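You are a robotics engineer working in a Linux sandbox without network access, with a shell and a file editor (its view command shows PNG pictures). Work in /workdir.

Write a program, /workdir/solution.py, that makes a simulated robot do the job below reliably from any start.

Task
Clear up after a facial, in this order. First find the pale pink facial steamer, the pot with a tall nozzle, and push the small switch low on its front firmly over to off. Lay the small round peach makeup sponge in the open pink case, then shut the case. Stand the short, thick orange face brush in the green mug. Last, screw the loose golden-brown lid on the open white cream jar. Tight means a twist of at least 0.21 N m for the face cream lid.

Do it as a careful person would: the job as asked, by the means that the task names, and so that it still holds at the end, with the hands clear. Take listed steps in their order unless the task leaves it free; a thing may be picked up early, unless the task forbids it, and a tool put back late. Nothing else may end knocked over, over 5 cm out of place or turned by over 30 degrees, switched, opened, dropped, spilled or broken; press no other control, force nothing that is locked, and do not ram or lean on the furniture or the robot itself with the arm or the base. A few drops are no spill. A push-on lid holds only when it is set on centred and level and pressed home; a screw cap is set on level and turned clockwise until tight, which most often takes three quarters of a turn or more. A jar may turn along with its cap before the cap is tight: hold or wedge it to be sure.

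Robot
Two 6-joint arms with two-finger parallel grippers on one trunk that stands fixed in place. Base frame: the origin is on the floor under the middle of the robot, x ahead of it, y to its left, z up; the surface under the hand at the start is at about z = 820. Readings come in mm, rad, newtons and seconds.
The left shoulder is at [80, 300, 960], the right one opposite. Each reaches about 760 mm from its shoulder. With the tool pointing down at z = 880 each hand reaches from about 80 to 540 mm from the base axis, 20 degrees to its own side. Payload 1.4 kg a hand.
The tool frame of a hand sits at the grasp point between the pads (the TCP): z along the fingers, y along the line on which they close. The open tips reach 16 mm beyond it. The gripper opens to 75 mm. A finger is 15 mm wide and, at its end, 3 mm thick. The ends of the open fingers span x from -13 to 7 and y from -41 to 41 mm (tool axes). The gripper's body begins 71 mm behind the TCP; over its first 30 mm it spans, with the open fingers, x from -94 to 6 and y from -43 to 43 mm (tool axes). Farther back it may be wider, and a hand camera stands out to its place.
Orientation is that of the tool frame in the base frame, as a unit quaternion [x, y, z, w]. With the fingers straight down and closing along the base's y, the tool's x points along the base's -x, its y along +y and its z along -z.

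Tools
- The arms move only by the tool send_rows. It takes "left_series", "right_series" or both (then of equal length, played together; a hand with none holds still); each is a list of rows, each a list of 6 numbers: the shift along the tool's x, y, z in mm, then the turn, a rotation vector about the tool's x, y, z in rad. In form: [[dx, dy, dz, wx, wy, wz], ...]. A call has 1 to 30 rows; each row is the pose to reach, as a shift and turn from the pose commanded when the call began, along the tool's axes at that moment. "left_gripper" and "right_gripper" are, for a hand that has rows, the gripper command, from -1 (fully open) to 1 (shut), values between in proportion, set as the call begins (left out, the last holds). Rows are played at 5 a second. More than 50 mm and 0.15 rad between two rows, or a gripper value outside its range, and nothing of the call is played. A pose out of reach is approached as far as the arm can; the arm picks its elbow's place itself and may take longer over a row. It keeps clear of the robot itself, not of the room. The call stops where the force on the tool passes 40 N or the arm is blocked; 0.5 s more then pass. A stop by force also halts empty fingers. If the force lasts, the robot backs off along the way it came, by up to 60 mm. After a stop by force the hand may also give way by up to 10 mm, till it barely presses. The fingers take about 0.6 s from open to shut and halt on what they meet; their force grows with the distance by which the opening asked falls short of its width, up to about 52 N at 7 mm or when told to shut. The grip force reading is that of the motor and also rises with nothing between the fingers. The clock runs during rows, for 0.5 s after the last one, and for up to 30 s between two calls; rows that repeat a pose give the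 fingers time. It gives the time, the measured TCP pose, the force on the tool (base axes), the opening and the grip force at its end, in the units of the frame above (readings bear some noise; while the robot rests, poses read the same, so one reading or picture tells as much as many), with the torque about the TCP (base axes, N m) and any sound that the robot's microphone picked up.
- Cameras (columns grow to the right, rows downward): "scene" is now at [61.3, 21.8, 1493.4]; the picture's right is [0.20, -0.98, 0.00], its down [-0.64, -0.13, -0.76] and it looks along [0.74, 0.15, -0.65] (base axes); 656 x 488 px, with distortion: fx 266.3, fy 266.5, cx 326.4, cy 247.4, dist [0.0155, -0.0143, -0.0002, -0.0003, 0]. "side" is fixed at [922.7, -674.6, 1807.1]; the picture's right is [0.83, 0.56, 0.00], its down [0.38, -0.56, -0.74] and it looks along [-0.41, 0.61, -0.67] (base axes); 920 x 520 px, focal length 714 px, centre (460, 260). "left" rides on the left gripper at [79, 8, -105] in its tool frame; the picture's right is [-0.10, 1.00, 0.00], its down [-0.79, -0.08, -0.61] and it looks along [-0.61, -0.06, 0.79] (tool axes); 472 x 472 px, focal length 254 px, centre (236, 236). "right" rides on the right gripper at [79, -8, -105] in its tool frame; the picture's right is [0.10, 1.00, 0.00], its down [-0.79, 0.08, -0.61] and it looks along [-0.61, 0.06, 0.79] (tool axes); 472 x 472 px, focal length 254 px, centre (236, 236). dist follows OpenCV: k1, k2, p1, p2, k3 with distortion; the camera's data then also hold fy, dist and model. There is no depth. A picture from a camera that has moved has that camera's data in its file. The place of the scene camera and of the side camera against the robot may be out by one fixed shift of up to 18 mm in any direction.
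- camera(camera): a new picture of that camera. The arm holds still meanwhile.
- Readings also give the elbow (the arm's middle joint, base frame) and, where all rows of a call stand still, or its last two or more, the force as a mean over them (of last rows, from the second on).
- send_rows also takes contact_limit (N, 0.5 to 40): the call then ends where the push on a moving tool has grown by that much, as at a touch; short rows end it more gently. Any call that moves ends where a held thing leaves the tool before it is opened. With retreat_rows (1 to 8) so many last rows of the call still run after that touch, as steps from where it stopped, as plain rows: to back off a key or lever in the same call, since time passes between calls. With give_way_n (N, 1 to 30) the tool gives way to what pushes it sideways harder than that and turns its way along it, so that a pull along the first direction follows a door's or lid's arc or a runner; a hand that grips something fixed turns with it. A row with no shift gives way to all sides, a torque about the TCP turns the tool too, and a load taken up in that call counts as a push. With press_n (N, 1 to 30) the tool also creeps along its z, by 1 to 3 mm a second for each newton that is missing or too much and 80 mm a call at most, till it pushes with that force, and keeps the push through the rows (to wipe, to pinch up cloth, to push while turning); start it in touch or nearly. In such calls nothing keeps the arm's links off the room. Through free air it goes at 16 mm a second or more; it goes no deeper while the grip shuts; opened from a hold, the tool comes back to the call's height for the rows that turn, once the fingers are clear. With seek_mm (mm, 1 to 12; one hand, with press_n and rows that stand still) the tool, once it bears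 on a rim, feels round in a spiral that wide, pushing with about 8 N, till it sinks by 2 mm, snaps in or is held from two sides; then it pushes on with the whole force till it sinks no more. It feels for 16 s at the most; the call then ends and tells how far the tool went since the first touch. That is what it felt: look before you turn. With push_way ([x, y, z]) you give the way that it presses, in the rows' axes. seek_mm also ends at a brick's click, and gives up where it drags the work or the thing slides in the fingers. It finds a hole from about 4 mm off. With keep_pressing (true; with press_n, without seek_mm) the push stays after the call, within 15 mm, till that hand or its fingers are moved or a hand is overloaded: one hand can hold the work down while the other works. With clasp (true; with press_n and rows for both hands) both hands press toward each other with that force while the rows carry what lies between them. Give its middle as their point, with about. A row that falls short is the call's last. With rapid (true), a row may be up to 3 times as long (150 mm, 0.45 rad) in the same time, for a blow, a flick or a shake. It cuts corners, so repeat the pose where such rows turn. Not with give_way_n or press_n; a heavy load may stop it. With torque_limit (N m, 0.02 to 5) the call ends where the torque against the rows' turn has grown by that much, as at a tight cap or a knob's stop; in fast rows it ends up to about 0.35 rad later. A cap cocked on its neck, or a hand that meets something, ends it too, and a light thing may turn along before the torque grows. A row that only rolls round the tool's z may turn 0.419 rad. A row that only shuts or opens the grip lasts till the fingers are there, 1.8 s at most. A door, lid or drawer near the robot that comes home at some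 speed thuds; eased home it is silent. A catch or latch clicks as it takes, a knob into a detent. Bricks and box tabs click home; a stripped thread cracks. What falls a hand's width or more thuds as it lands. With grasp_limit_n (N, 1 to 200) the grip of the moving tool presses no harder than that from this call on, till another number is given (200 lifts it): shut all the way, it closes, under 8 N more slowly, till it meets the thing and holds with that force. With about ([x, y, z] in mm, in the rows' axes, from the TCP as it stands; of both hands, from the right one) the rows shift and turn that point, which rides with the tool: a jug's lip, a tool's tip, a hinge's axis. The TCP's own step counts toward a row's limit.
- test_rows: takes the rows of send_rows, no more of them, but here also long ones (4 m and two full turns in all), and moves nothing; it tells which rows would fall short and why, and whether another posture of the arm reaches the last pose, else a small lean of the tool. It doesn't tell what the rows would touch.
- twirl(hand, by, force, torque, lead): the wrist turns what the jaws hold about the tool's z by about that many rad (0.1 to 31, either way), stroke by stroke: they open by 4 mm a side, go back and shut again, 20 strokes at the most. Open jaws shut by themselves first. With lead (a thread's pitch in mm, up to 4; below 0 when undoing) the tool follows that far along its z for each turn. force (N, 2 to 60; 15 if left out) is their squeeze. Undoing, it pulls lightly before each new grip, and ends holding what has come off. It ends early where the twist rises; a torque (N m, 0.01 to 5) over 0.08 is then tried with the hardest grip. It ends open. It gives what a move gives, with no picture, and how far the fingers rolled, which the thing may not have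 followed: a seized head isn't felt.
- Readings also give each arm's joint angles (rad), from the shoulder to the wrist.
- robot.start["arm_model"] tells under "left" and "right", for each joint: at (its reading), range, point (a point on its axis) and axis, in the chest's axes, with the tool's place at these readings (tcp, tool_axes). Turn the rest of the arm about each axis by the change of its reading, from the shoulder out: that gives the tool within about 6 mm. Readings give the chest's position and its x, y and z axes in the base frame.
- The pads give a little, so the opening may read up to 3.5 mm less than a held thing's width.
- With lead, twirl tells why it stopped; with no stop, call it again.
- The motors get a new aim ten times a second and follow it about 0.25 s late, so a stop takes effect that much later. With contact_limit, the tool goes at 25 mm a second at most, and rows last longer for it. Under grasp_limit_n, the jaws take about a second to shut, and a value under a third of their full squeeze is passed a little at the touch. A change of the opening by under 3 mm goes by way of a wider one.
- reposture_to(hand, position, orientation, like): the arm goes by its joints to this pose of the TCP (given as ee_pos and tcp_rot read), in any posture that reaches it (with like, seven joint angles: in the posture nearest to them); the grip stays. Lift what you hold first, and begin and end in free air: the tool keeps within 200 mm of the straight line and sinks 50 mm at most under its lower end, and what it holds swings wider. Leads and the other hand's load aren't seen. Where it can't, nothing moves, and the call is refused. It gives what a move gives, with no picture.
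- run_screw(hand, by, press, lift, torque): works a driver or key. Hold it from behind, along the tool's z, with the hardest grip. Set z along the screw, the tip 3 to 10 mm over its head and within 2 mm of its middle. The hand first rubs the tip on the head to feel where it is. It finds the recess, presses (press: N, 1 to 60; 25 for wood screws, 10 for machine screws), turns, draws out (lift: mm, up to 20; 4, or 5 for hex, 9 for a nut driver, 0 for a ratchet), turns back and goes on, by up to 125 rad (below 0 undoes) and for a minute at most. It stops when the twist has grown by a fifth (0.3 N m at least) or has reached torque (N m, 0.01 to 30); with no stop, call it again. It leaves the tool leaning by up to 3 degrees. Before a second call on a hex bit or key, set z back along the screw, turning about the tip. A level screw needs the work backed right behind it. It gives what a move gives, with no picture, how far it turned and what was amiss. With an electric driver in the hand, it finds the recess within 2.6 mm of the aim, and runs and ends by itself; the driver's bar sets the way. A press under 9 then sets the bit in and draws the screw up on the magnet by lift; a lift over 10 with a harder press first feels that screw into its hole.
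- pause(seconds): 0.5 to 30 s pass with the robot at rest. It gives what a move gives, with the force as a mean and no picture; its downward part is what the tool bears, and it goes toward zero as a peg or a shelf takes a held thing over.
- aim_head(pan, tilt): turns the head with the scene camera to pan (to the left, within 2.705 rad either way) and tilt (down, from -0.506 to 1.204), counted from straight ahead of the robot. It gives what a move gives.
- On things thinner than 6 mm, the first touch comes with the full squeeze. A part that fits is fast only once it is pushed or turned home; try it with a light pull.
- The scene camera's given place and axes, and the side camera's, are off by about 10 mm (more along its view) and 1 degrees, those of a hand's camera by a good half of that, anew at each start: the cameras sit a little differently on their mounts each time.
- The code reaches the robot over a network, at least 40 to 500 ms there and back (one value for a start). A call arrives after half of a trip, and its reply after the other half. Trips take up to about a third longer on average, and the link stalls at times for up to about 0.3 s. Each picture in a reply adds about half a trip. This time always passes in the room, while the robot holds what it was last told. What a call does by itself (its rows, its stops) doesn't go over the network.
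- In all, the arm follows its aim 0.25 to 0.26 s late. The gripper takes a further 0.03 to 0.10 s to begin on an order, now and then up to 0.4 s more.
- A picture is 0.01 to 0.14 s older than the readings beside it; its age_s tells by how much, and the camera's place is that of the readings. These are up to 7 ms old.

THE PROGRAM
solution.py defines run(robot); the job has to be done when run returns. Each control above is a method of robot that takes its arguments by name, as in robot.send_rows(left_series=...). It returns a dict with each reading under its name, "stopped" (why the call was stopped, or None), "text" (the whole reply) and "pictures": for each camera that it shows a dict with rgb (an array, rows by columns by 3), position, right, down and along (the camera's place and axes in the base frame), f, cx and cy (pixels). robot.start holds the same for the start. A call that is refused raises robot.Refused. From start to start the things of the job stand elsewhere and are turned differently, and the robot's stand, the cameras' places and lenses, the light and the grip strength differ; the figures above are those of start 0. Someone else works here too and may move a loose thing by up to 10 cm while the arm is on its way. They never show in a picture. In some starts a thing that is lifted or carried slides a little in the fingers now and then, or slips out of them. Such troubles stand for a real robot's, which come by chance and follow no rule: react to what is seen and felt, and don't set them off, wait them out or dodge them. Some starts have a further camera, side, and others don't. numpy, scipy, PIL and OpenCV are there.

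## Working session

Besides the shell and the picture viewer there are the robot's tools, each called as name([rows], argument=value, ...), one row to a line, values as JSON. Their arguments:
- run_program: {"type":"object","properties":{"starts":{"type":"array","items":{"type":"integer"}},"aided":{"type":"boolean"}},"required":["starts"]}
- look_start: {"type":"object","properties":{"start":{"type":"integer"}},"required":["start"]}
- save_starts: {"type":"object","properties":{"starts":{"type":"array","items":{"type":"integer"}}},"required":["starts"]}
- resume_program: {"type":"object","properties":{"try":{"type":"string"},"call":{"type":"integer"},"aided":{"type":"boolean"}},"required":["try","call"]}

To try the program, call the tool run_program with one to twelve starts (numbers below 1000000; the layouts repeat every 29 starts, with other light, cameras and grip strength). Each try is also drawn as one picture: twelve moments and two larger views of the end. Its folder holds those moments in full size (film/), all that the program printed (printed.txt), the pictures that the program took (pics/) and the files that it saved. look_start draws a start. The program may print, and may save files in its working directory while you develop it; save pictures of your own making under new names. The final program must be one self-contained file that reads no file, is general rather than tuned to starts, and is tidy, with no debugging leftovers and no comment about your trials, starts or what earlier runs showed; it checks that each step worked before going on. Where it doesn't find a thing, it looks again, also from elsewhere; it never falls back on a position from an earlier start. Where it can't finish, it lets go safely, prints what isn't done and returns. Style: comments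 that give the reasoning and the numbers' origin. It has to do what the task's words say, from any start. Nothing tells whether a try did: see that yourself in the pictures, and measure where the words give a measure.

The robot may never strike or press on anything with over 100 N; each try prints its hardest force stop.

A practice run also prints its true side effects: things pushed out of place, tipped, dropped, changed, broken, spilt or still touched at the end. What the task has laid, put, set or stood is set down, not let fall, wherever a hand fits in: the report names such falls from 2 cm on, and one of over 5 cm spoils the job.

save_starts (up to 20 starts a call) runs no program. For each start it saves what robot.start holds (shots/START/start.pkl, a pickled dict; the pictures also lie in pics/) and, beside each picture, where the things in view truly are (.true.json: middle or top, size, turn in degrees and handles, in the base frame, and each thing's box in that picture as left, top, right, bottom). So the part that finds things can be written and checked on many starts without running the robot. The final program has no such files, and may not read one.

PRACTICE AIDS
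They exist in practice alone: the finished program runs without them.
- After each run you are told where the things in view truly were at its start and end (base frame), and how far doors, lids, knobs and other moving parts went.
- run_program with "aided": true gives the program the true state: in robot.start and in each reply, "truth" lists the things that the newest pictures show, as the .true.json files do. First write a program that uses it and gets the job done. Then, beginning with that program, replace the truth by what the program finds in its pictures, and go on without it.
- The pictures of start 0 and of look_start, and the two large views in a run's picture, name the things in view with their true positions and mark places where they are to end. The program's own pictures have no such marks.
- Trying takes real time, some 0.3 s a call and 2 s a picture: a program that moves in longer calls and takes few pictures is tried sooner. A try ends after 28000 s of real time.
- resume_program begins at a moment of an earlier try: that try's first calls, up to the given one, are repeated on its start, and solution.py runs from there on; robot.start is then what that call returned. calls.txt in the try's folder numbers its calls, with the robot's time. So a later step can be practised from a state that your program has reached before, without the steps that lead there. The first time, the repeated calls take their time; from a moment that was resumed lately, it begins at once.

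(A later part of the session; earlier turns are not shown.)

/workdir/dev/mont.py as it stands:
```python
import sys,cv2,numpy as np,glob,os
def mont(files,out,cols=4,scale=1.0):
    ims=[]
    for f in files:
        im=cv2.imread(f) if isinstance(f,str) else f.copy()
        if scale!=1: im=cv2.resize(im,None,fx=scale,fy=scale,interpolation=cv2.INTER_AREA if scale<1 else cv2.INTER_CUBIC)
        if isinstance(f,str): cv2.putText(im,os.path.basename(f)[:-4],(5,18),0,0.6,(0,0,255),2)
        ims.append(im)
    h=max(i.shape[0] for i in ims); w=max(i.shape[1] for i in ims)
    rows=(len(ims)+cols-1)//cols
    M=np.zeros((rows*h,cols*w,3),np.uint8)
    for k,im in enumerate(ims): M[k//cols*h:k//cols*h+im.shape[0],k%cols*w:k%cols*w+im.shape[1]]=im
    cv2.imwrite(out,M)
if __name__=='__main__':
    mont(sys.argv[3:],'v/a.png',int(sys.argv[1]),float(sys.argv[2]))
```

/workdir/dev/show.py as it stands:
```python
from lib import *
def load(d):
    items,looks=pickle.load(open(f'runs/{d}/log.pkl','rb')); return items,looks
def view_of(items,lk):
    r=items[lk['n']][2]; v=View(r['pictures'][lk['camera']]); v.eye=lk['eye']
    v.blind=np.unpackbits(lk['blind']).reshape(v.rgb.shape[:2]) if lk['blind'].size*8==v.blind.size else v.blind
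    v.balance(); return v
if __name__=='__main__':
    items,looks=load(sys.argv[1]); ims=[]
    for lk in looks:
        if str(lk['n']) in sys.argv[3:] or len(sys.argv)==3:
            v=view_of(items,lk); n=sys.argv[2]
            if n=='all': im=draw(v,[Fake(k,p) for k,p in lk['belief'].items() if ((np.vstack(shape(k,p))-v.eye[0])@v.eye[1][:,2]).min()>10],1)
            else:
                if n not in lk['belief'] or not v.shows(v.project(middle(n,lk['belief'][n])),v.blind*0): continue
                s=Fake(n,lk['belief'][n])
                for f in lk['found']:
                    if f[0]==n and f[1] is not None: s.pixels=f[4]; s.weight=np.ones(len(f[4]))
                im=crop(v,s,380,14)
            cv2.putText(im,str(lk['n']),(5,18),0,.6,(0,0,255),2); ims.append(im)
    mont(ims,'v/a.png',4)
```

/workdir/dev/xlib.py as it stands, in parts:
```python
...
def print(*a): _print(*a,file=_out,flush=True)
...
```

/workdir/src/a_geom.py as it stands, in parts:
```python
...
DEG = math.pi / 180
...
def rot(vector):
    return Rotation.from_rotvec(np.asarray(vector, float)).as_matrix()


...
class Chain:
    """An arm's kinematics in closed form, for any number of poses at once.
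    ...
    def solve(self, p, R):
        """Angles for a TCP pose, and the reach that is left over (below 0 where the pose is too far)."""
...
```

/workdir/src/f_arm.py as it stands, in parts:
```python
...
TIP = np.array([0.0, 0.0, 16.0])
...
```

run_program(starts=[0,15], aided=true)

```text
start 0: the program ran to its end; ended at 391 s after 260 calls; force stops 0; side effects: steamer was pushed out of place; picture: runs/017_start0/film.png
truly, at the start (base frame, mm): steamer switch middle [726.0, 165.0, 836.0], turned to 9.0 degrees (shut -9.0, open 9.0); makeup sponge middle [610.0, 30.0, 834.0]; travel soap case top [507.0, -102.0, 823.0], turned -140.0 degrees; travel soap case lid middle [533.0, -133.0, 892.0], turned to 100.0 degrees (shut 0.0, open 140.0); silicone face brush middle [509.0, 258.0, 879.0], turned -180.0 degrees; mint mug top [508.0, 537.0, 824.0], turned 56.0 degrees; face cream jar middle [417.0, 175.0, 843.0], turned 44.0 degrees; electric toothbrush middle [419.0, -380.0, 840.0], turned -90.0 degrees; mouthwash bottle middle [450.0, -450.0, 904.0], turned -90.0 degrees; mouthwash cap middle [450.0, -450.0, 982.0], turned -90.0 degrees; electric toothbrush middle [429.0, -495.0, 840.0], turned -90.0 degrees; face cream lid middle [470.0, 90.0, 826.0], turned -90.0 degrees; travel soap case middle [507.0, -102.0, 838.0], turned -140.0 degrees; tooth mug middle [517.0, 550.0, 869.0], turned 56.0 degrees; nail polish cap middle [650.0, -200.0, 858.0], turned -90.0 degrees; folded glasses middle [650.0, 420.0, 841.0], turned -85.0 degrees
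truly, at the end (base frame, mm): steamer switch middle [787.0, 166.0, 836.0], turned to -9.0 degrees (shut -9.0, open 9.0); makeup sponge middle [509.0, -105.0, 838.0]; travel soap case top [507.0, -103.0, 823.0], turned -140.0 degrees; travel soap case lid middle [507.0, -102.0, 859.0], turned to -0.0 degrees (shut 0.0, open 140.0); silicone face brush middle [506.0, 536.0, 883.0], turned -140.0 degrees; mint mug top [508.0, 537.0, 824.0], turned 56.0 degrees; face cream jar middle [432.0, 167.0, 843.0], turned -29.0 degrees; face cream lid middle [432.0, 167.0, 864.0], turned 36.0 degrees; travel soap case middle [507.0, -103.0, 838.0], turned -140.0 degrees; folded glasses middle [650.0, 420.0, 841.0], turned -85.0 degrees; left bench drawer middle [560.0, 396.0, 669.0], slid to 0.0 (shut 0.0, open 400.0); comb middle [765.0, 310.0, 822.0], turned -82.0 degrees; tooth mug middle [517.0, 550.0, 869.0], turned 56.0 degrees; mouthwash cap middle [450.0, -450.0, 982.0], turned -90.0 degrees; mouthwash bottle middle [450.0, -450.0, 904.0], turned -90.0 degrees; gel nail tip middle [740.0, -107.0, 849.0], turned -90.0 degrees
truly, parts that move: steamer switch turns from -9 (shut) to 9 (open) degrees: 9 at the start, -9 to 9 on the way, -9 at the end; travel soap case lid turns from 0 (shut) to 140 (open) degrees: 100 at the start, -0 to 100 on the way, -0 at the end; hand soap pump slides from 0 (shut) to 12 (open) mm: -0 at the start, -0 to -0 on the way, -0 at the end; left bench drawer slides from 0 (shut) to 400 (open) mm: 0 at the start, 0 to 0 on the way, 0 at the end; UV start key slides from 0 (shut) to 3 (open) mm: -0 at the start, -0 to -0 on the way, -0 at the end; steamer nozzle turns from 0 (shut) to 45 (open) degrees: -0 at the start, -0 to -0 on the way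, -0 at the end; UV steriliser lid turns from 0 (shut) to 100 (open) degrees: -0 at the start, -0 to -0 on the way, -0 at the end; middle bench drawer slides from 0 (shut) to 400 (open) mm: 0 at the start, 0 to 0 on the way, 0 at the end
! 30 the switch did not click over
! 55 the switch did not click over
! 80 the switch did not click over
All done.

start 15: the program ran to its end; ended at 64 s after 32 calls; force stops 0; side effects: cab jar1 was pushed out of place; picture: runs/017_start15/film.png
truly, at the start (base frame, mm): steamer switch middle [726.0, 215.0, 836.0], turned to 9.0 degrees (shut -9.0, open 9.0); makeup sponge middle [610.0, 80.0, 834.0]; travel soap case top [445.0, -91.0, 823.0], turned -79.0 degrees; travel soap case lid middle [485.0, -83.0, 892.0], turned to 100.0 degrees (shut 0.0, open 140.0); silicone face brush middle [429.0, 401.0, 879.0], turned 69.0 degrees; mint mug top [451.0, 554.0, 824.0], turned 94.0 degrees; face cream jar middle [613.0, 222.0, 843.0], turned 106.0 degrees; electric toothbrush middle [419.0, -330.0, 840.0], turned -90.0 degrees; mouthwash bottle middle [450.0, -400.0, 904.0], turned -90.0 degrees; mouthwash cap middle [450.0, -400.0, 982.0], turned -90.0 degrees; electric toothbrush middle [429.0, -445.0, 840.0], turned -90.0 degrees; face cream lid middle [470.0, 140.0, 826.0], turned -90.0 degrees; travel soap case middle [445.0, -91.0, 838.0], turned -79.0 degrees; hand soap bottle middle [520.0, -500.0, 886.0], turned -90.0 degrees; hand soap pump middle [509.0, -500.0, 975.0], slid to -0.0 (shut 0.0, open 12.0); tooth mug middle [450.0, 570.0, 869.0], turned 94.0 degrees
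truly, at the end (base frame, mm): steamer switch middle [726.0, 215.0, 836.0], turned to 9.0 degrees (shut -9.0, open 9.0); makeup sponge middle [610.0, 80.0, 834.0]; travel soap case top [445.0, -91.0, 823.0], turned -79.0 degrees; travel soap case lid middle [485.0, -83.0, 892.0], turned to 100.0 degrees (shut 0.0, open 140.0); silicone face brush middle [429.0, 401.0, 879.0], turned 69.0 degrees; mint mug top [451.0, 554.0, 824.0], turned 94.0 degrees; face cream jar middle [634.0, 300.0, 843.0], turned 108.0 degrees; folded glasses middle [650.0, 470.0, 841.0], turned -85.0 degrees; comb middle [765.0, 360.0, 822.0], turned -82.0 degrees; face cream lid middle [470.0, 140.0, 826.0], turned -90.0 degrees; UV start key middle [842.0, 355.0, 865.0], slid to -0.0 (shut 0.0, open 3.0); jade bangle middle [755.0, 490.0, 825.0], turned -90.0 degrees; steamer nozzle middle [856.0, 210.0, 1056.0], turned to -0.0 degrees (shut 0.0, open 45.0); facial steamer middle [814.0, 210.0, 927.0], turned -90.0 degrees; tooth mug middle [450.0, 570.0, 869.0], turned 94.0 degrees; water jug middle [682.0, 636.0, 895.0], turned -120.0 degrees
truly, parts that move: steamer switch turns from -9 (shut) to 9 (open) degrees: 9 at the start, 9 to 9 on the way, 9 at the end; travel soap case lid turns from 0 (shut) to 140 (open) degrees: 100 at the start, 100 to 100 on the way, 100 at the end; hand soap pump slides from 0 (shut) to 12 (open) mm: -0 at the start, -0 to -0 on the way, -0 at the end; left bench drawer slides from 0 (shut) to 400 (open) mm: 0 at the start, 0 to 0 on the way, 0 at the end; UV start key slides from 0 (shut) to 3 (open) mm: -0 at the start, -0 to -0 on the way, -0 at the end; steamer nozzle turns from 0 (shut) to 45 (open) degrees: -0 at the start, -0 to -0 on the way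, -0 at the end; UV steriliser lid turns from 0 (shut) to 100 (open) degrees: -0 at the start, -0 to -0 on the way, -0 at the end
! 22 stopped in row 4 (left hand): the arm was blocked 
! 24 there is no way to get a hand at the switch
! 26 there is no way to get a hand at the switch
! 28 there is no way to get a hand at the switch
! 30 there is no way to get a hand at the switch
Not done: switch the steamer off; lay the sponge in the case; shut the case; stand the brush in the mug; screw the lid tight on the jar.  Stopped because there is no way to get a hand at the switch.
```

```bash
cd /workdir && sed -n '1,/stow_sponge/p' runs/017_start0/out.txt | cut -c1-190 | head -60; echo; cat runs/017_start15/out.txt | cut -c1-200 | head -30
```

```text
===== prepare #0
#3 travel left [ 360.  300. 1030.] q [ 0. 84. 73. -0. -0. -0.] lean 12
#5 travel right [ 360. -300. 1030.] q [-0. 84. 73. -0.  0.  0.] lean 12
#8 look scene  brush:0.80/1.00 case:0.98/0.94 jar:0.78/0.78 lid:0.92/1.00 mug:0.97/1.00 sponge:0.96/1.00 steamer:0.91/0.77
===== switch_off #8
#8 travel left [663.5 177.9 860.2] q [-18.  42.  80. -98.   9. -85.] lean 60
#12 look left ('switch',) steamer:0.73/0.45/7.9 switch:0.81/0.77/8.0
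#13 settle 1x [689.3 168.4 848.6] err [ 0.2 -0.5 -1. ] [-0.3 -0.2  0.2] F [-6.1  2.3  0.4]
#14 look left ('switch',) steamer:0.68/0.43/0.6 switch:0.81/0.79/1.0
#17 settle 3x [702.  167.1 840.8] err [-0.5  0.5 -1.2] [0.3 0.2 0.2] F [ 2.8 -0.4 -1.3]
#18 look left ('switch',) steamer:0.74/0.54/0.5 switch:0.82/0.83/0.7
#23 settle 5x [703.7 167.8 838.8] err [-1.   0.1 -3.8] [0.4 0.5 0.1] F [ 2.7 -1.4 -1.9]
!!!!! #30 Trouble('the switch did not click over') ['switch_off']
#32 travel left [660.2 169.9 860.5] q [-19.  42.  80. -97.  11. -84.] lean 60
    MOVED ['switch', 'steamer']
#34 look left ('switch',) steamer:0.79/0.55/17.0 switch:0.77/0.70/17.3
#36 look left ('switch',) steamer:0.78/0.51/0.3 switch:0.82/0.64/1.0
#36 travel left [678.3 167.9 860.7] q [-19.  39.  73. -94.  12. -83.] lean 60
#38 look left ('switch',) steamer:0.73/0.47/2.3 switch:0.80/0.68/2.9
#39 settle 1x [704.3 169.5 848.8] err [-0.7 -0.8 -1.7] [-0.  -0.1  0.4] F [-5.9  0.7  0.9]
#40 look left ('switch',) steamer:- switch:0.77/0.76/1.6
#43 settle 3x [716.6 169.2 841.1] err [ 1.4  0.1 -0.1] [ 0.  -0.1  0.1] F [ 4.5 -0.8 -1. ]
#44 look left ('switch',) steamer:- switch:0.60/0.50/0.9
#48 settle 4x [719.1 168.6 839.1] err [0.3 0.9 0.3] [ 0.1 -0.2  0.2] F [-0.2  0.   0.6]
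!!!!! #55 Trouble('the switch did not click over') ['switch_off']
#57 travel left [675.6 169.9 860.8] q [-19.  39.  74. -94.  12. -83.] lean 60
    MOVED ['switch', 'steamer']
#59 look left ('switch',) steamer:0.74/0.49/15.9 switch:0.78/0.65/15.1
#61 look left ('switch',) steamer:0.80/0.52/0.0 switch:0.83/0.65/0.1
#61 travel left [690.6 170.4 860.8] q [-19.  36.  68. -91.  13. -83.] lean 60
#63 look left ('switch',) steamer:0.69/0.50/0.1 switch:0.82/0.67/0.2
#65 settle 2x [718.3 170.6 848.9] err [0.5 1.1 0.1] [0.  0.1 0.1] F [-1.1  0.2 -1.2]
#66 look left ('switch',) steamer:0.71/0.47/1.2 switch:0.86/0.83/1.0
#67 settle 1x [732.8 169.5 841. ] err [0.9 0.1 0.1] [-0.  -0.2  0. ] F [-10.7   3.9   1.7]
#68 look left ('switch',) steamer:- switch:0.61/0.54/0.1
#73 settle 5x [734.8 169.5 839. ] err [-1.1 -0.3 -4.7] [ 0.1  0.5 -0.4] F [-4.2  2.3 -1.3]
!!!!! #80 Trouble('the switch did not click over') ['switch_off']
#82 travel left [691.3 170.5 860.7] q [-18.  36.  68. -91.  12. -83.] lean 60
    MOVED ['switch', 'steamer']
#84 look left ('switch',) steamer:0.68/0.47/16.6 switch:0.81/0.65/16.8
#86 look left ('switch',) steamer:0.68/0.49/0.1 switch:0.82/0.70/0.3
#86 travel left [707.9 168.  860.7] q [-19.  32.  60. -87.  14. -82.] lean 60
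#88 look left ('switch',) steamer:0.67/0.50/1.2 switch:0.83/0.72/1.1
#90 settle 2x [736.  167.7 848.8] err [0.9 1.1 0. ] [-0.1  0.2  0.4] F [-7.   3.   0.8]
#91 look left ('switch',) steamer:0.75/0.44/0.5 switch:0.77/0.68/0.6
#92 settle 1x [750.4 167.7 841. ] err [0.4 0.3 0.3] [-0.2  0.1  0.4] F [-7.9  3.   1.2]
#93 look left ('switch',) steamer:0.66/0.48/0.5 switch:0.70/0.66/0.7
#98 settle 5x [752.6 168.4 838.9] err [-1.1  0.4 -2.6] [ 0.1  0.5 -0. ] F [ 3.1 -1.  -3. ]
#104 send_rows STOPPED None {'heard': 'click'}
===== stow_sponge #105

===== prepare #0
#3 travel left [ 359.8  300.  1030. ] q [-0. 84. 73. -0.  0.  0.] lean 12
#5 travel right [ 359.8 -300.  1030. ] q [-0. 84. 73. -0.  0.  0.] lean 12
#8 look scene  brush:0.85/1.00 case:0.98/0.93 jar:0.80/0.80 lid:0.93/1.00 mug:0.96/0.89 sponge:0.95/1.00 steamer:0.89/0.75
===== switch_off #8
#8 travel left [681.8 233.  863.2] q [  6.  30.  50. -69. -35.  63.] lean 57
#11 look left ('switch',) jar:- steamer:- switch:0.84/0.83/24.7
#13 look left ('switch',) jar:- steamer:- switch:0.83/0.89/2.2
#13 travel left [659.8 251.1 861.6] q [  9.  30.  52. -67. -45.  55.] lean 60
#15 look left ('switch',) jar:- steamer:- switch:0.68/0.66/1.1
#20 settle 5x [685.7 240.3 848.9] err [ 6.1  1.8 19.5] [-0.7 -2.7  0. ] F [-2.6  3.2 19.7]
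#21 look left ('switch',) jar:- steamer:- switch:0.75/0.52/10.3
#22 send_rows STOPPED stopped in row 4 (left hand): the arm was blocked (hand on something outside); the commanded pose is now the measured one {}
!!!!! #22 Trouble('stopped in row 4 (left hand): the arm was blocked (hand on something outside); the commanded pose is now the measured one') ['switch_off', 'approach', 'line', '_play2', 'play', 'sen
!!!!! #24 Trouble('there is no way to get a hand at the switch') ['switch_off', 'approach']
!!!!! #26 Trouble('there is no way to get a hand at the switch') ['switch_off', 'approach']
!!!!! #28 Trouble('there is no way to get a hand at the switch') ['switch_off', 'approach']
!!!!! #30 Trouble('there is no way to get a hand at the switch') ['switch_off', 'approach']
cpu 4.39633596
```

```bash
cd /workdir && sed -n '/screw_lid/,$p' runs/017_start0/out.txt | cut -c1-210 | grep -v 'settle\|travel' | head -70
```

```text
===== screw_lid #184
    capped -> False
#186 look left ('lid',) lid:0.97/1.00/0.5
#189 look left ('lid',) lid:0.98/1.00/0.3
#197 lid None [465.   90.1 843.9] F [-0.5  0.8 -2.8] Tz -0.01 w 60.1 [(465, 92, 850, -90, 1), (417, 175, 843, 44, 0)] 226
#199 look left ('jar',) lid:0.98/1.00 case:0.97/0.98/0.8 jar:0.91/0.91/0.3
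    held [-1.8 -0.4 12.1] [-15.2   0.7] w 60.1
#202 look left ('jar',) lid:0.98/1.00 case:0.97/0.98/0.2 jar:0.89/0.89/0.1
    held [-1.8 -0.4 12.2] [-15.1   0.7] w 60.1
#205 lid None [408.4 175.8 867.9] F [-4.1  2.2 -1.4] Tz 0.03 w 60.1 [(407, 179, 876, -80, 9), (417, 175, 843, 44, 0)] 236
#209 lid None [411.  174.2 866.2] F [ 0.5 -0.1  1.3] Tz 0.02 w 60.1 [(410, 178, 874, -80, 10), (417, 175, 843, 44, 0)] 236
#210 lid None [415.9 173.7 862.6] F [-4.2  1.4 -0.1] Tz 0.0 w 60.1 [(414, 176, 870, -80, 10), (418, 175, 843, 45, 0)] 235
#211 lid None [421.8 171.  857.9] F [-5.1  1.6 -0.1] Tz 0.01 w 60.1 [(421, 173, 866, -80, 1), (421, 173, 844, 42, 1)] 238
#212 lid 10.0 [427.9 169.3 856.3] F [-3.7  1.2  8.7] Tz 0.08 w 60.1 [(428, 172, 865, -135, 0), (428, 172, 843, 26, 0)] 199
#213 lid 14.0 [428.3 169.  855.4] F [-4.5  1.6 11.8] Tz 0.07 w 60.1 [(429, 172, 865, 170, 1), (429, 172, 843, 25, 1)] 145
#214 lid 0.0 [428.7 168.5 857. ] F [-1.7  0.8 -1. ] Tz 0.05 w 60.1 [(429, 172, 865, 170, 1), (429, 172, 844, 25, 1)] 145
#217 look left ('lid',) case:0.99/0.93/0.5 lid:0.97/1.00/4.5
    capped -> True
    MOVED ['lid']
#220 look left ('lid',) case:0.98/0.93/0.1 lid:0.97/0.99/4.1
#223 look left ('lid',) case:0.99/0.76/0.0 lid:0.98/1.00/0.2
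#230 lid 20.0 [428.8 167.2 853.8] F [-3.2  0.9 18.1] Tz 0.1 w 57.4 [(428, 170, 864, 156, 0), (428, 170, 843, 25, 0)] 131
#231 lid 20.0 [428.7 167.4 853.5] F [-2.   0.7 17.6] Tz 0.07 w 57.4 [(428, 170, 864, 140, 0), (428, 170, 843, 25, 0)] 115
#232 lid 20.0 [429.  167.1 853.4] F [-2.7  2.  17.4] Tz 0.04 w 57.4 [(428, 170, 864, 126, 0), (428, 170, 843, 24, 0)] 102
#233 lid 20.0 [429.5 167.4 853.6] F [-1.1  1.2 17.2] Tz 0.03 w 57.4 [(429, 170, 864, 111, 1), (429, 170, 843, 24, 1)] 87
#234 lid 20.0 [432.7 168.4 853.2] F [-1.7  2.1 17. ] Tz 0.11 w 57.4 [(432, 171, 864, 96, 1), (432, 171, 843, 14, 0)] 82
#235 lid 20.0 [434.6 165.1 853. ] F [ 0.7  0.4 16.8] Tz 0.16 w 57.4 [(435, 168, 864, 81, 0), (435, 168, 843, 3, 0)] 78
#236 lid 38.0 [430.8 166.4 845.7] F [ 0.4 -0.3 33.3] Tz 0.31 w 57.4 [(435, 168, 864, 67, 0), (435, 168, 843, 1, 0)] 66
#237 lid 38.0 [430.  164.2 845.8] F [-1.1 -0.9 32.1] Tz 0.23 w 57.4 [(434, 164, 864, 51, 0), (434, 164, 843, -14, 0)] 65
#238 lid 0.0 [435.6 163.3 855.7] F [ 1.3 -1.   0.1] Tz 0.11 w 57.4 [(433, 164, 864, 50, 0), (434, 164, 843, -14, 0)] 64
#241 look left ('lid',) case:0.99/0.95/0.1 lid:0.98/1.00/3.0
    capped -> True
#244 look left ('lid',) case:0.99/0.93/0.1 lid:0.97/1.00/1.8
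#247 look left ('lid',) case:0.99/0.88/0.2 lid:0.98/1.00/0.4
#256 lid 38.0 [428.8 165.  845.5] F [-1.8 -0.2 32.2] Tz 0.36 w 59.8 [(432, 167, 864, 38, 0), (432, 166, 843, -27, 0)] 65
#257 lid 0.0 [434.5 166.  855. ] F [ 0.1 -0.4  0.2] Tz 0.05 w 59.8 [(432, 167, 864, 36, 0), (432, 167, 843, -29, 0)] 65
#260 look left ('lid',) lid:0.98/1.00/2.0
    capped -> True
    tighten -> 0.245
cpu 9.798695246
```

```bash
cd /workdir && python3 dev/show.py 017_start0 switch 14 18 44 68 93 88 && cp v/a.png v/b.png && python3 dev/mont.py 4 1 $(ls runs/017_start15/film/* | sed -n '3,10p') ; ls runs/017_start15/film | head -20
```

```text
00_0s.png
01_6s.png
02_12s.png
03_19s.png
04_25s.png
05_32s.png
06_38s.png
07_43s.png
08_49s.png
09_59s.png
10_64s.png
11_64s.png
```

View /workdir/v/b.png

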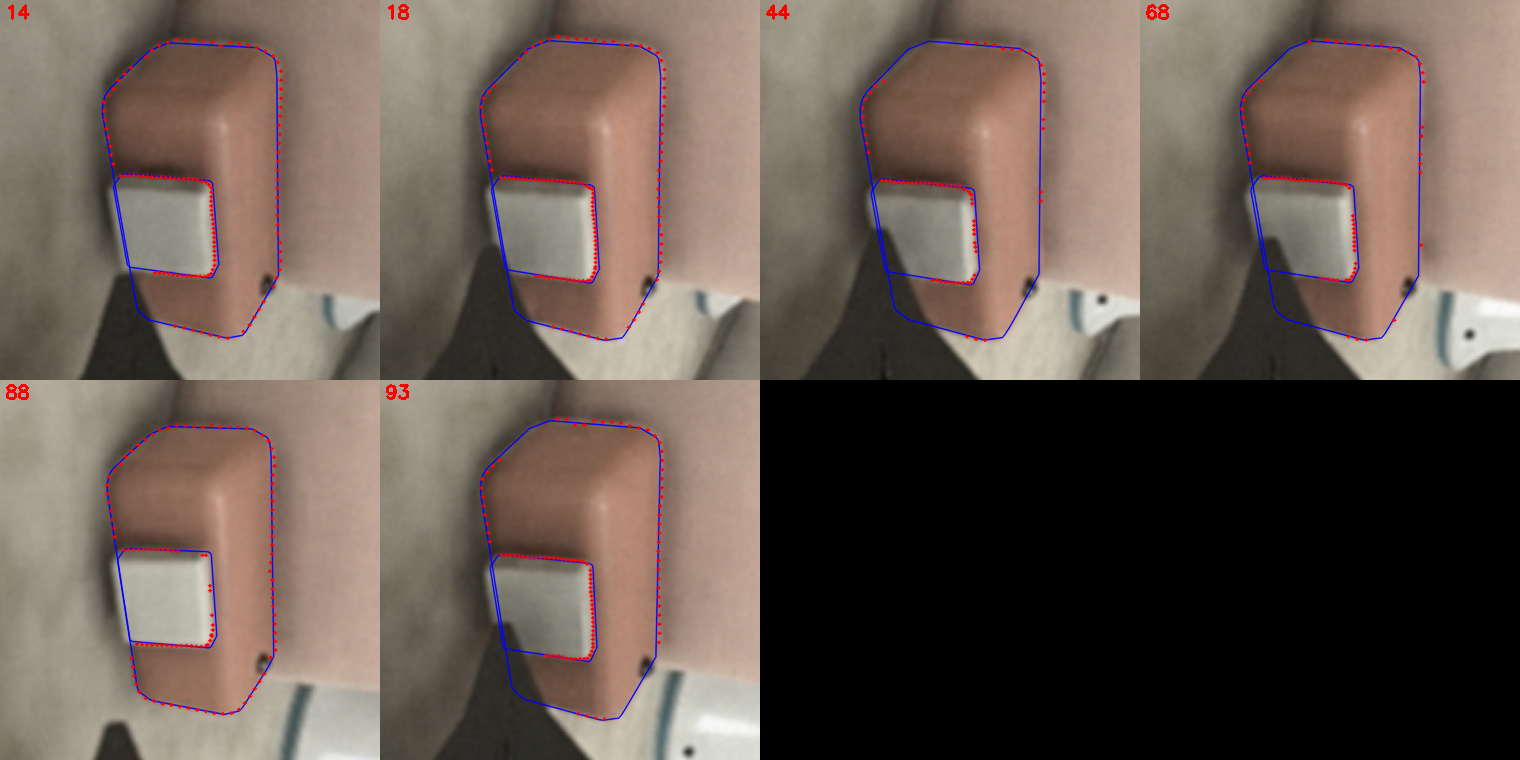

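```bash
cd /workdir && cat > dev/b5.py <<'E'
from lib import *
items,looks=pickle.load(open(f'runs/{sys.argv[1]}/log.pkl','rb'))
for a,b in zip(sys.argv[2::2],sys.argv[3::2]):
  for n in range(int(a),int(b)):
    nm,k,r=items[n]
    if nm!='send_rows': continue
    p=np.array(r['left_ee_pos']); R=Rotation.from_quat(r['left_tcp_rot']).as_matrix()
    T=[t for t in r.get('truth',[]) if t['name']=='steamer switch']
    print(n,(p+R@TIP).round(1),np.array(r.get('left_mean force')),T and (T[0]['pivot'],T[0]['now']),r.get('heard') or '')
  print()
E
python3 dev/b5.py 017_start0 17 30 47 55 72 80 97 106
```

```text
17 [712.8 160.9 836.6] [ 3.34 -0.95 -1.42] ([727.0, 165.0, 836.0], 9.0) 
19 [715.  159.9 837.9] [-6.52  1.52  2.06] ([727.0, 165.0, 836.0], 9.0) 
20 [716.7 163.  834.2] [-4.07  0.73  1.36] ([727.0, 165.0, 836.0], 9.0) 
21 [716.5 162.2 835.1] [ 6.48 -2.33 -2.1 ] ([727.0, 165.0, 836.0], 9.0) 
22 [716.5 162.4 835.1] [ 3.65 -1.12 -1.27] ([727.0, 165.0, 836.0], 9.0) 
23 [714.5 162.3 832.4] [ 4.52 -1.36 -2.69] ([727.0, 165.0, 836.0], 9.0) 
24 [725.7 161.4 845.8] [-11.15   2.78   3.05] ([728.0, 165.0, 836.0], 9.0) 
25 [732.7 160.8 846.1] [-9.66  1.72  3.91] ([735.0, 165.0, 836.0], 9.0) 
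26 [734.9 160.  846.3] [-6.99  0.95  3.98] ([738.0, 164.0, 836.0], 9.0) 
27 [738.  159.7 844.9] [-9.85  1.59  5.  ] ([741.0, 164.0, 836.0], 9.0) 
28 [740.4 160.1 843.6] [-10.14   1.41   5.13] ([743.0, 165.0, 836.0], 9.0) 
29 [701.3 168.5 825. ] [ 8.06 -2.31 -2.66] ([743.0, 165.0, 836.0], 9.0) 

47 [732.3 160.3 836.7] [ 1.74 -0.3   1.66] ([743.0, 165.0, 836.0], 9.0) 
48 [732.6 162.4 837. ] [-0.39  0.13 -0.28] ([743.0, 165.0, 836.0], 9.0) 
49 [740.3 161.8 837.3] [-8.17  2.    2.78] ([744.0, 165.0, 836.0], 8.5) 
50 [744.6 160.9 837.8] [-10.7    2.81   2.94] ([748.0, 164.0, 836.0], 8.6) 
51 [748.  160.5 838.3] [-12.9    3.     3.32] ([752.0, 163.0, 836.0], 8.7) 
52 [751.6 161.2 838.4] [-11.81   2.34   3.37] ([755.0, 164.0, 836.0], 8.7) 
53 [755.  161.6 839. ] [-12.93   2.64   3.62] ([758.0, 164.0, 836.0], 8.9) 
54 [721.6 165.6 832.3] [ 7.62 -1.72 -2.97] ([758.0, 164.0, 836.0], 8.9) 

72 [745.8 164.3 831.4] [ 3.51 -1.38 -1.89] ([758.0, 164.0, 836.0], 8.9) 
73 [745.9 162.1 830.9] [ 1.1  -0.46 -2.16] ([758.0, 164.0, 836.0], 8.9) 
74 [756.2 163.4 845.4] [-14.27   3.76   3.11] ([759.0, 165.0, 836.0], 9.0) 
75 [762.4 162.9 845.7] [-13.89   3.04   4.48] ([765.0, 165.0, 836.0], 9.0) 
76 [766.2 161.8 845.1] [-12.63   2.46   4.84] ([769.0, 164.0, 836.0], 9.0) 
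77 [770.  161.1 843.9] [-11.82   2.28   4.68] ([773.0, 164.0, 836.0], 9.0) 
78 [771.6 160.9 842. ] [-7.28  0.64  4.04] ([775.0, 164.0, 836.0], 9.0) 
79 [735.6 166.7 825.3] [ 7.29 -1.85 -2.2 ] ([775.0, 164.0, 836.0], 9.0) 

97 [763.1 162.6 831.6] [ 5.9  -1.9  -2.69] ([775.0, 164.0, 836.0], 9.0) 
98 [763.2 162.4 833.5] [ 4.84 -1.67 -3.67] ([775.0, 164.0, 836.0], 9.0) 
99 [778.  159.8 851.4] [-8.99  2.41  1.75] ([775.0, 164.0, 836.0], 8.9) 
100 [780.3 160.1 850.5] [-12.62   2.75   4.25] ([777.0, 164.0, 836.0], 9.0) 
101 [784.2 160.2 850.1] [-13.56   2.73   4.9 ] ([781.0, 164.0, 836.0], 9.0) 
102 [786.1 160.6 849.7] [-12.51   1.58   5.83] ([783.0, 164.0, 836.0], 9.0) 
103 [790.9 161.9 849.6] [-5.74 -0.54  5.7 ] ([788.0, 166.0, 836.0], 9.0) 
104 [752.4 168.9 825.2] [11.57 -3.3  -1.06] ([788.0, 166.0, 836.0], -9.0) click
105 [710.6 163.  830.3] [ 9.17 -2.91 -3.34] ([788.0, 166.0, 836.0], -9.0) 
```

```bash
cd /workdir && cat > dev/b6.py <<'E'
from lib import *
def aims(run,side='left'):
    items,looks=pickle.load(open(f'runs/{run}/log.pkl','rb'))
    st=items[0][2]; ch=Chain(st['arm_model'][side],np.array(st['chest position']))
    p=np.array(st[side+'_ee_pos']); R=Rotation.from_quat(st[side+'_tcp_rot']).as_matrix(); out=[]
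    for n,(nm,k,r) in enumerate(items):
        if nm=='send_rows' and side+'_series' in k:
            row=np.array(k[side+'_series'][-1]); p,R=p+R@row[:3],R@rot(row[3:])
            pm=np.array(r[side+'_ee_pos']); Rm=Rotation.from_quat(r[side+'_tcp_rot']).as_matrix()
            out.append((n,np.degrees(ch.solve(p,R)[0]),np.degrees(ch.solve(pm,Rm)[0]),len(k[side+'_series']),r))
            if r['stopped']: p,R=pm,Rm
    return out,ch
if __name__=='__main__':
    out,ch=aims(sys.argv[1])
    for prev,(n,a,q,c,r) in zip(out,out[1:]):
        if any(int(x)<=n<int(y) for x,y in zip(sys.argv[2::2],sys.argv[3::2])): print(n,c,'daim',(a-prev[1]).round(2),'dq',(q-prev[2]).round(2),'aim-q',(a-q).round(2))
E
python3 dev/b6.py 017_start0 13 30 95 101
```

```text
13 5 daim [ -0.78  -6.53 -10.55   4.67   1.03  -1.33] dq [-0.79 -6.77 -9.88  3.6   0.98 -1.01] aim-q [-0.07 -0.84 -0.25  0.18  0.24 -0.53]
15 4 daim [ 0.37 -3.66 -5.09  1.8   0.22 -0.21] dq [ 0.26 -3.21 -4.27  1.44 -0.07 -0.35] aim-q [ 0.04 -1.29 -1.07  0.54  0.53 -0.39]
16 3 daim [-0.24 -0.24 -0.84  0.37  0.18  0.4 ] dq [-0.25 -0.44 -0.98  0.68  0.63  0.1 ] aim-q [ 0.05 -1.09 -0.94  0.22  0.08 -0.09]
17 3 daim [ 0.23  1.2   0.61 -0.51 -0.45  0.05] dq [ 0.11  0.09  0.06 -0.11 -0.12  0.02] aim-q [ 0.17  0.02 -0.39 -0.18 -0.25 -0.06]
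19 3 daim [ 0.45 -1.5  -0.99 -0.17 -1.06 -0.92] dq [ 0.26 -0.06 -0.24 -0.16 -1.08 -0.45] aim-q [ 0.36 -1.42 -1.14 -0.19 -0.24 -0.53]
20 3 daim [ 0.18 -0.24 -0.12 -0.04  0.01 -0.07] dq [ 0.33 -0.66 -0.63  0.22 -0.12 -0.11] aim-q [ 0.21 -0.99 -0.63 -0.45 -0.1  -0.49]
21 3 daim [-0.24  1.21  0.64 -0.29  0.38  0.05] dq [-0.08  0.11  0.47 -0.79  0.03 -0.2 ] aim-q [ 0.05  0.11 -0.46  0.05  0.25 -0.24]
22 3 daim [-0.06  0.32  0.05  0.52  0.11  0.36] dq [ 0.02  0.01  0.03 -0.02 -0.02 -0.01] aim-q [-0.03  0.41 -0.43  0.58  0.38  0.12]
23 3 daim [-0.08  0.3   0.02  0.54  0.12  0.26] dq [-0.16 -0.03 -0.11  0.91  0.37  0.17] aim-q [ 0.05  0.74 -0.3   0.22  0.13  0.21]
24 5 daim [ 0.57 -2.85 -4.56  2.08 -0.69 -0.48] dq [ 0.28 -0.61 -4.1   2.71 -0.2   0.27] aim-q [ 0.34 -1.5  -0.75 -0.41 -0.36 -0.54]
25 5 daim [ 0.22 -1.65 -1.31 -0.33 -0.42 -0.4 ] dq [ 0.12 -1.47 -1.77 -0.89  0.03 -0.79] aim-q [ 0.44 -1.68 -0.29  0.15 -0.81 -0.15]
26 5 daim [ 0.19 -0.81 -1.23  1.2  -0.53  0.34] dq [ 0.05 -0.43 -0.81  0.19 -0.24  0.06] aim-q [ 0.58 -2.05 -0.71  1.15 -1.1   0.14]
27 5 daim [ 0.24 -1.01 -1.33  1.66 -0.36  0.21] dq [ 0.13 -0.82 -1.53  0.91 -0.27  0.07] aim-q [ 0.69 -2.25 -0.52  1.9  -1.19  0.28]
28 5 daim [ 0.2  -0.86 -1.36  1.43 -0.18  0.1 ] dq [ 0.12 -0.75 -2.05  2.19 -0.12  0.09] aim-q [ 0.77 -2.36  0.18  1.15 -1.25  0.29]
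29 4 daim [-1.24  8.79 15.33 -7.18  1.24  0.66] dq [-0.35  6.06 15.25 -7.12  0.07  0.61] aim-q [-0.13  0.37  0.26  1.09 -0.07  0.34]
95 3 daim [-0.05  1.21  1.01 -0.47  0.4   0.4 ] dq [ 0.    0.01  0.79 -0.7   0.06 -0.02] aim-q [ 0.08  0.1  -0.71  0.57  0.26  0.14]
96 3 daim [-0.05  0.42  0.19  0.5   0.09  0.36] dq [-0.13 -0.02 -0.03  0.68  0.28  0.18] aim-q [ 0.16  0.54 -0.49  0.38  0.07  0.32]
97 3 daim [ 0.1   0.44  0.22 -0.5  -0.4   0.18] dq [ 0.11  0.23  0.5  -0.49 -0.23  0.26] aim-q [ 0.15  0.75 -0.77  0.38 -0.1   0.24]
98 3 daim [-0.03  0.2  -0.62  0.51  0.04 -0.4 ] dq [-0.    0.18 -0.13  0.34 -0.04 -0.06] aim-q [ 0.13  0.77 -1.26  0.55 -0.02 -0.11]
99 5 daim [ 0.39 -4.73 -7.43  3.68 -0.35 -0.21] dq [ 0.17 -2.9  -8.43  3.53 -0.05 -0.01] aim-q [ 0.35 -1.06 -0.26  0.69 -0.32 -0.31]
100 6 daim [ 0.28 -1.72 -1.82  1.24 -0.27 -0.27] dq [ 0.07 -1.14 -2.18  1.2   0.04 -0.44] aim-q [ 0.56 -1.64  0.1   0.73 -0.63 -0.13]
```

```bash
cd /workdir && cat > dev/b7.py <<'E'
from b6 import *
def levers(q):
    u,f,h=math.cos(q[1]),math.cos(q[1]-q[2]),math.sin(q[1]-q[2]-q[3])
    return np.array([0,u+.6*f+.3*h,f+.5*h,h,math.sin(q[4]),h*math.sin(q[5])])
for run in sys.argv[1:]:
  for side in('left','right'):
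    try: out,ch=aims(run,side)
    except Exception as e: continue
    if len(out)<25: continue
    print(run,side,len(out))
    for j in range(6):
        A=[];y=[]
        for prev,(n,a,q,c,r) in zip(out,out[1:]):
            d=q-prev[2]; e=a-q
            if abs(d[j])>.3 and abs(e).max()<1.9 and not r['stopped'] and np.sign(d[j])==np.sign((a-prev[1])[j]):
                L=levers(q*DEG)[j]; s=np.sign(d[j]); A.append([1,L,s,s*abs(L)]); y.append(e[j])
        A=np.array(A);y=np.array(y); w=np.linalg.solve(A.T@A+np.diag([.01,.1,.01,.1]),A.T@y)
        print('  j',j+1,len(y),w,'res',(y-A@w).std().round(2),'L',A[:,1].min().round(1),A[:,1].max().round(1))
E
python3 dev/b7.py 017_start0 015_start15 015_start2 011_start4 013_start0
```

```text
017_start0 left 201
  j 1 48 [0.06 0.   0.18 0.  ] res 0.12 L 0.0 0.0
  j 2 98 [ 0.23 -0.18  0.06  0.52] res 0.39 L 0.6 1.8
  j 3 114 [-0.53  0.24  0.33  0.02] res 0.46 L 0.9 1.4
  j 4 121 [0.08 0.13 0.04 0.29] res 0.41 L -0.1 0.9
  j 5 56 [ 0.04 -0.19  0.18  0.57] res 0.29 L -0.3 0.2
  j 6 58 [0.04 0.09 0.12 0.2 ] res 0.15 L -0.9 0.1
015_start15 left 89
  j 1 14 [-0.03  0.    0.25  0.  ] res 0.11 L 0.0 0.0
  j 2 31 [-0.18  0.19  0.23  0.32] res 0.34 L 0.6 1.5
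  j 3 44 [-0.91  0.81  0.72 -0.37] res 0.43 L 1.1 1.3
  j 4 48 [ 0.13 -0.31  0.06  0.34] res 0.32 L 0.2 0.6
  j 5 17 [ 0.14 -0.    0.19  0.14] res 0.15 L -0.2 0.3
  j 6 17 [0.08 0.13 0.24 0.02] res 0.19 L -0.1 0.2
015_start2 left 120
  j 1 15 [0.08 0.   0.17 0.  ] res 0.15 L 0.0 0.0
  j 2 36 [ 0.38 -0.2   0.11  0.5 ] res 0.3 L 0.6 1.4
  j 3 53 [ 0.92 -0.66  1.25 -0.76] res 0.31 L 1.0 1.3
  j 4 51 [-0.33 -0.16  0.36 -0.29] res 0.4 L 0.1 0.6
  j 5 20 [0.02 0.33 0.1  0.16] res 0.13 L -0.0 0.1
  j 6 18 [ 0.03 -0.39  0.25  0.19] res 0.18 L -0.0 0.1
011_start4 left 69
  j 1 3 [-0.03  0.    0.06  0.  ] res 0.03 L 0.0 0.0
  j 2 22 [ 0.16 -0.01  0.08  0.4 ] res 0.15 L 0.8 1.4
  j 3 15 [-0.43  0.38  0.14 -0.03] res 0.17 L 1.0 1.4
  j 4 9 [ 0.03 -0.67 -0.02  0.48] res 0.11 L 0.1 0.7
  j 5 11 [-0.01  0.03  0.1   0.01] res 0.1 L -0.0 0.0
  j 6 11 [-0.05 -0.    0.11  0.01] res 0.06 L -0.0 0.0
013_start0 left 32
  j 1 11 [-0.02  0.    0.19  0.  ] res 0.14 L 0.0 0.0
  j 2 19 [ 0.16 -0.05  0.26  0.3 ] res 0.53 L 0.6 1.4
  j 3 24 [ 0.1  -0.08 -0.04  0.24] res 0.36 L 1.1 1.3
  j 4 24 [ 0.03 -0.54  0.1   0.14] res 0.33 L 0.1 0.7
  j 5 11 [0.15 0.25 0.17 0.21] res 0.15 L -0.0 0.1
  j 6 11 [0.08 0.02 0.19 0.1 ] res 0.12 L -0.0 0.0
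```

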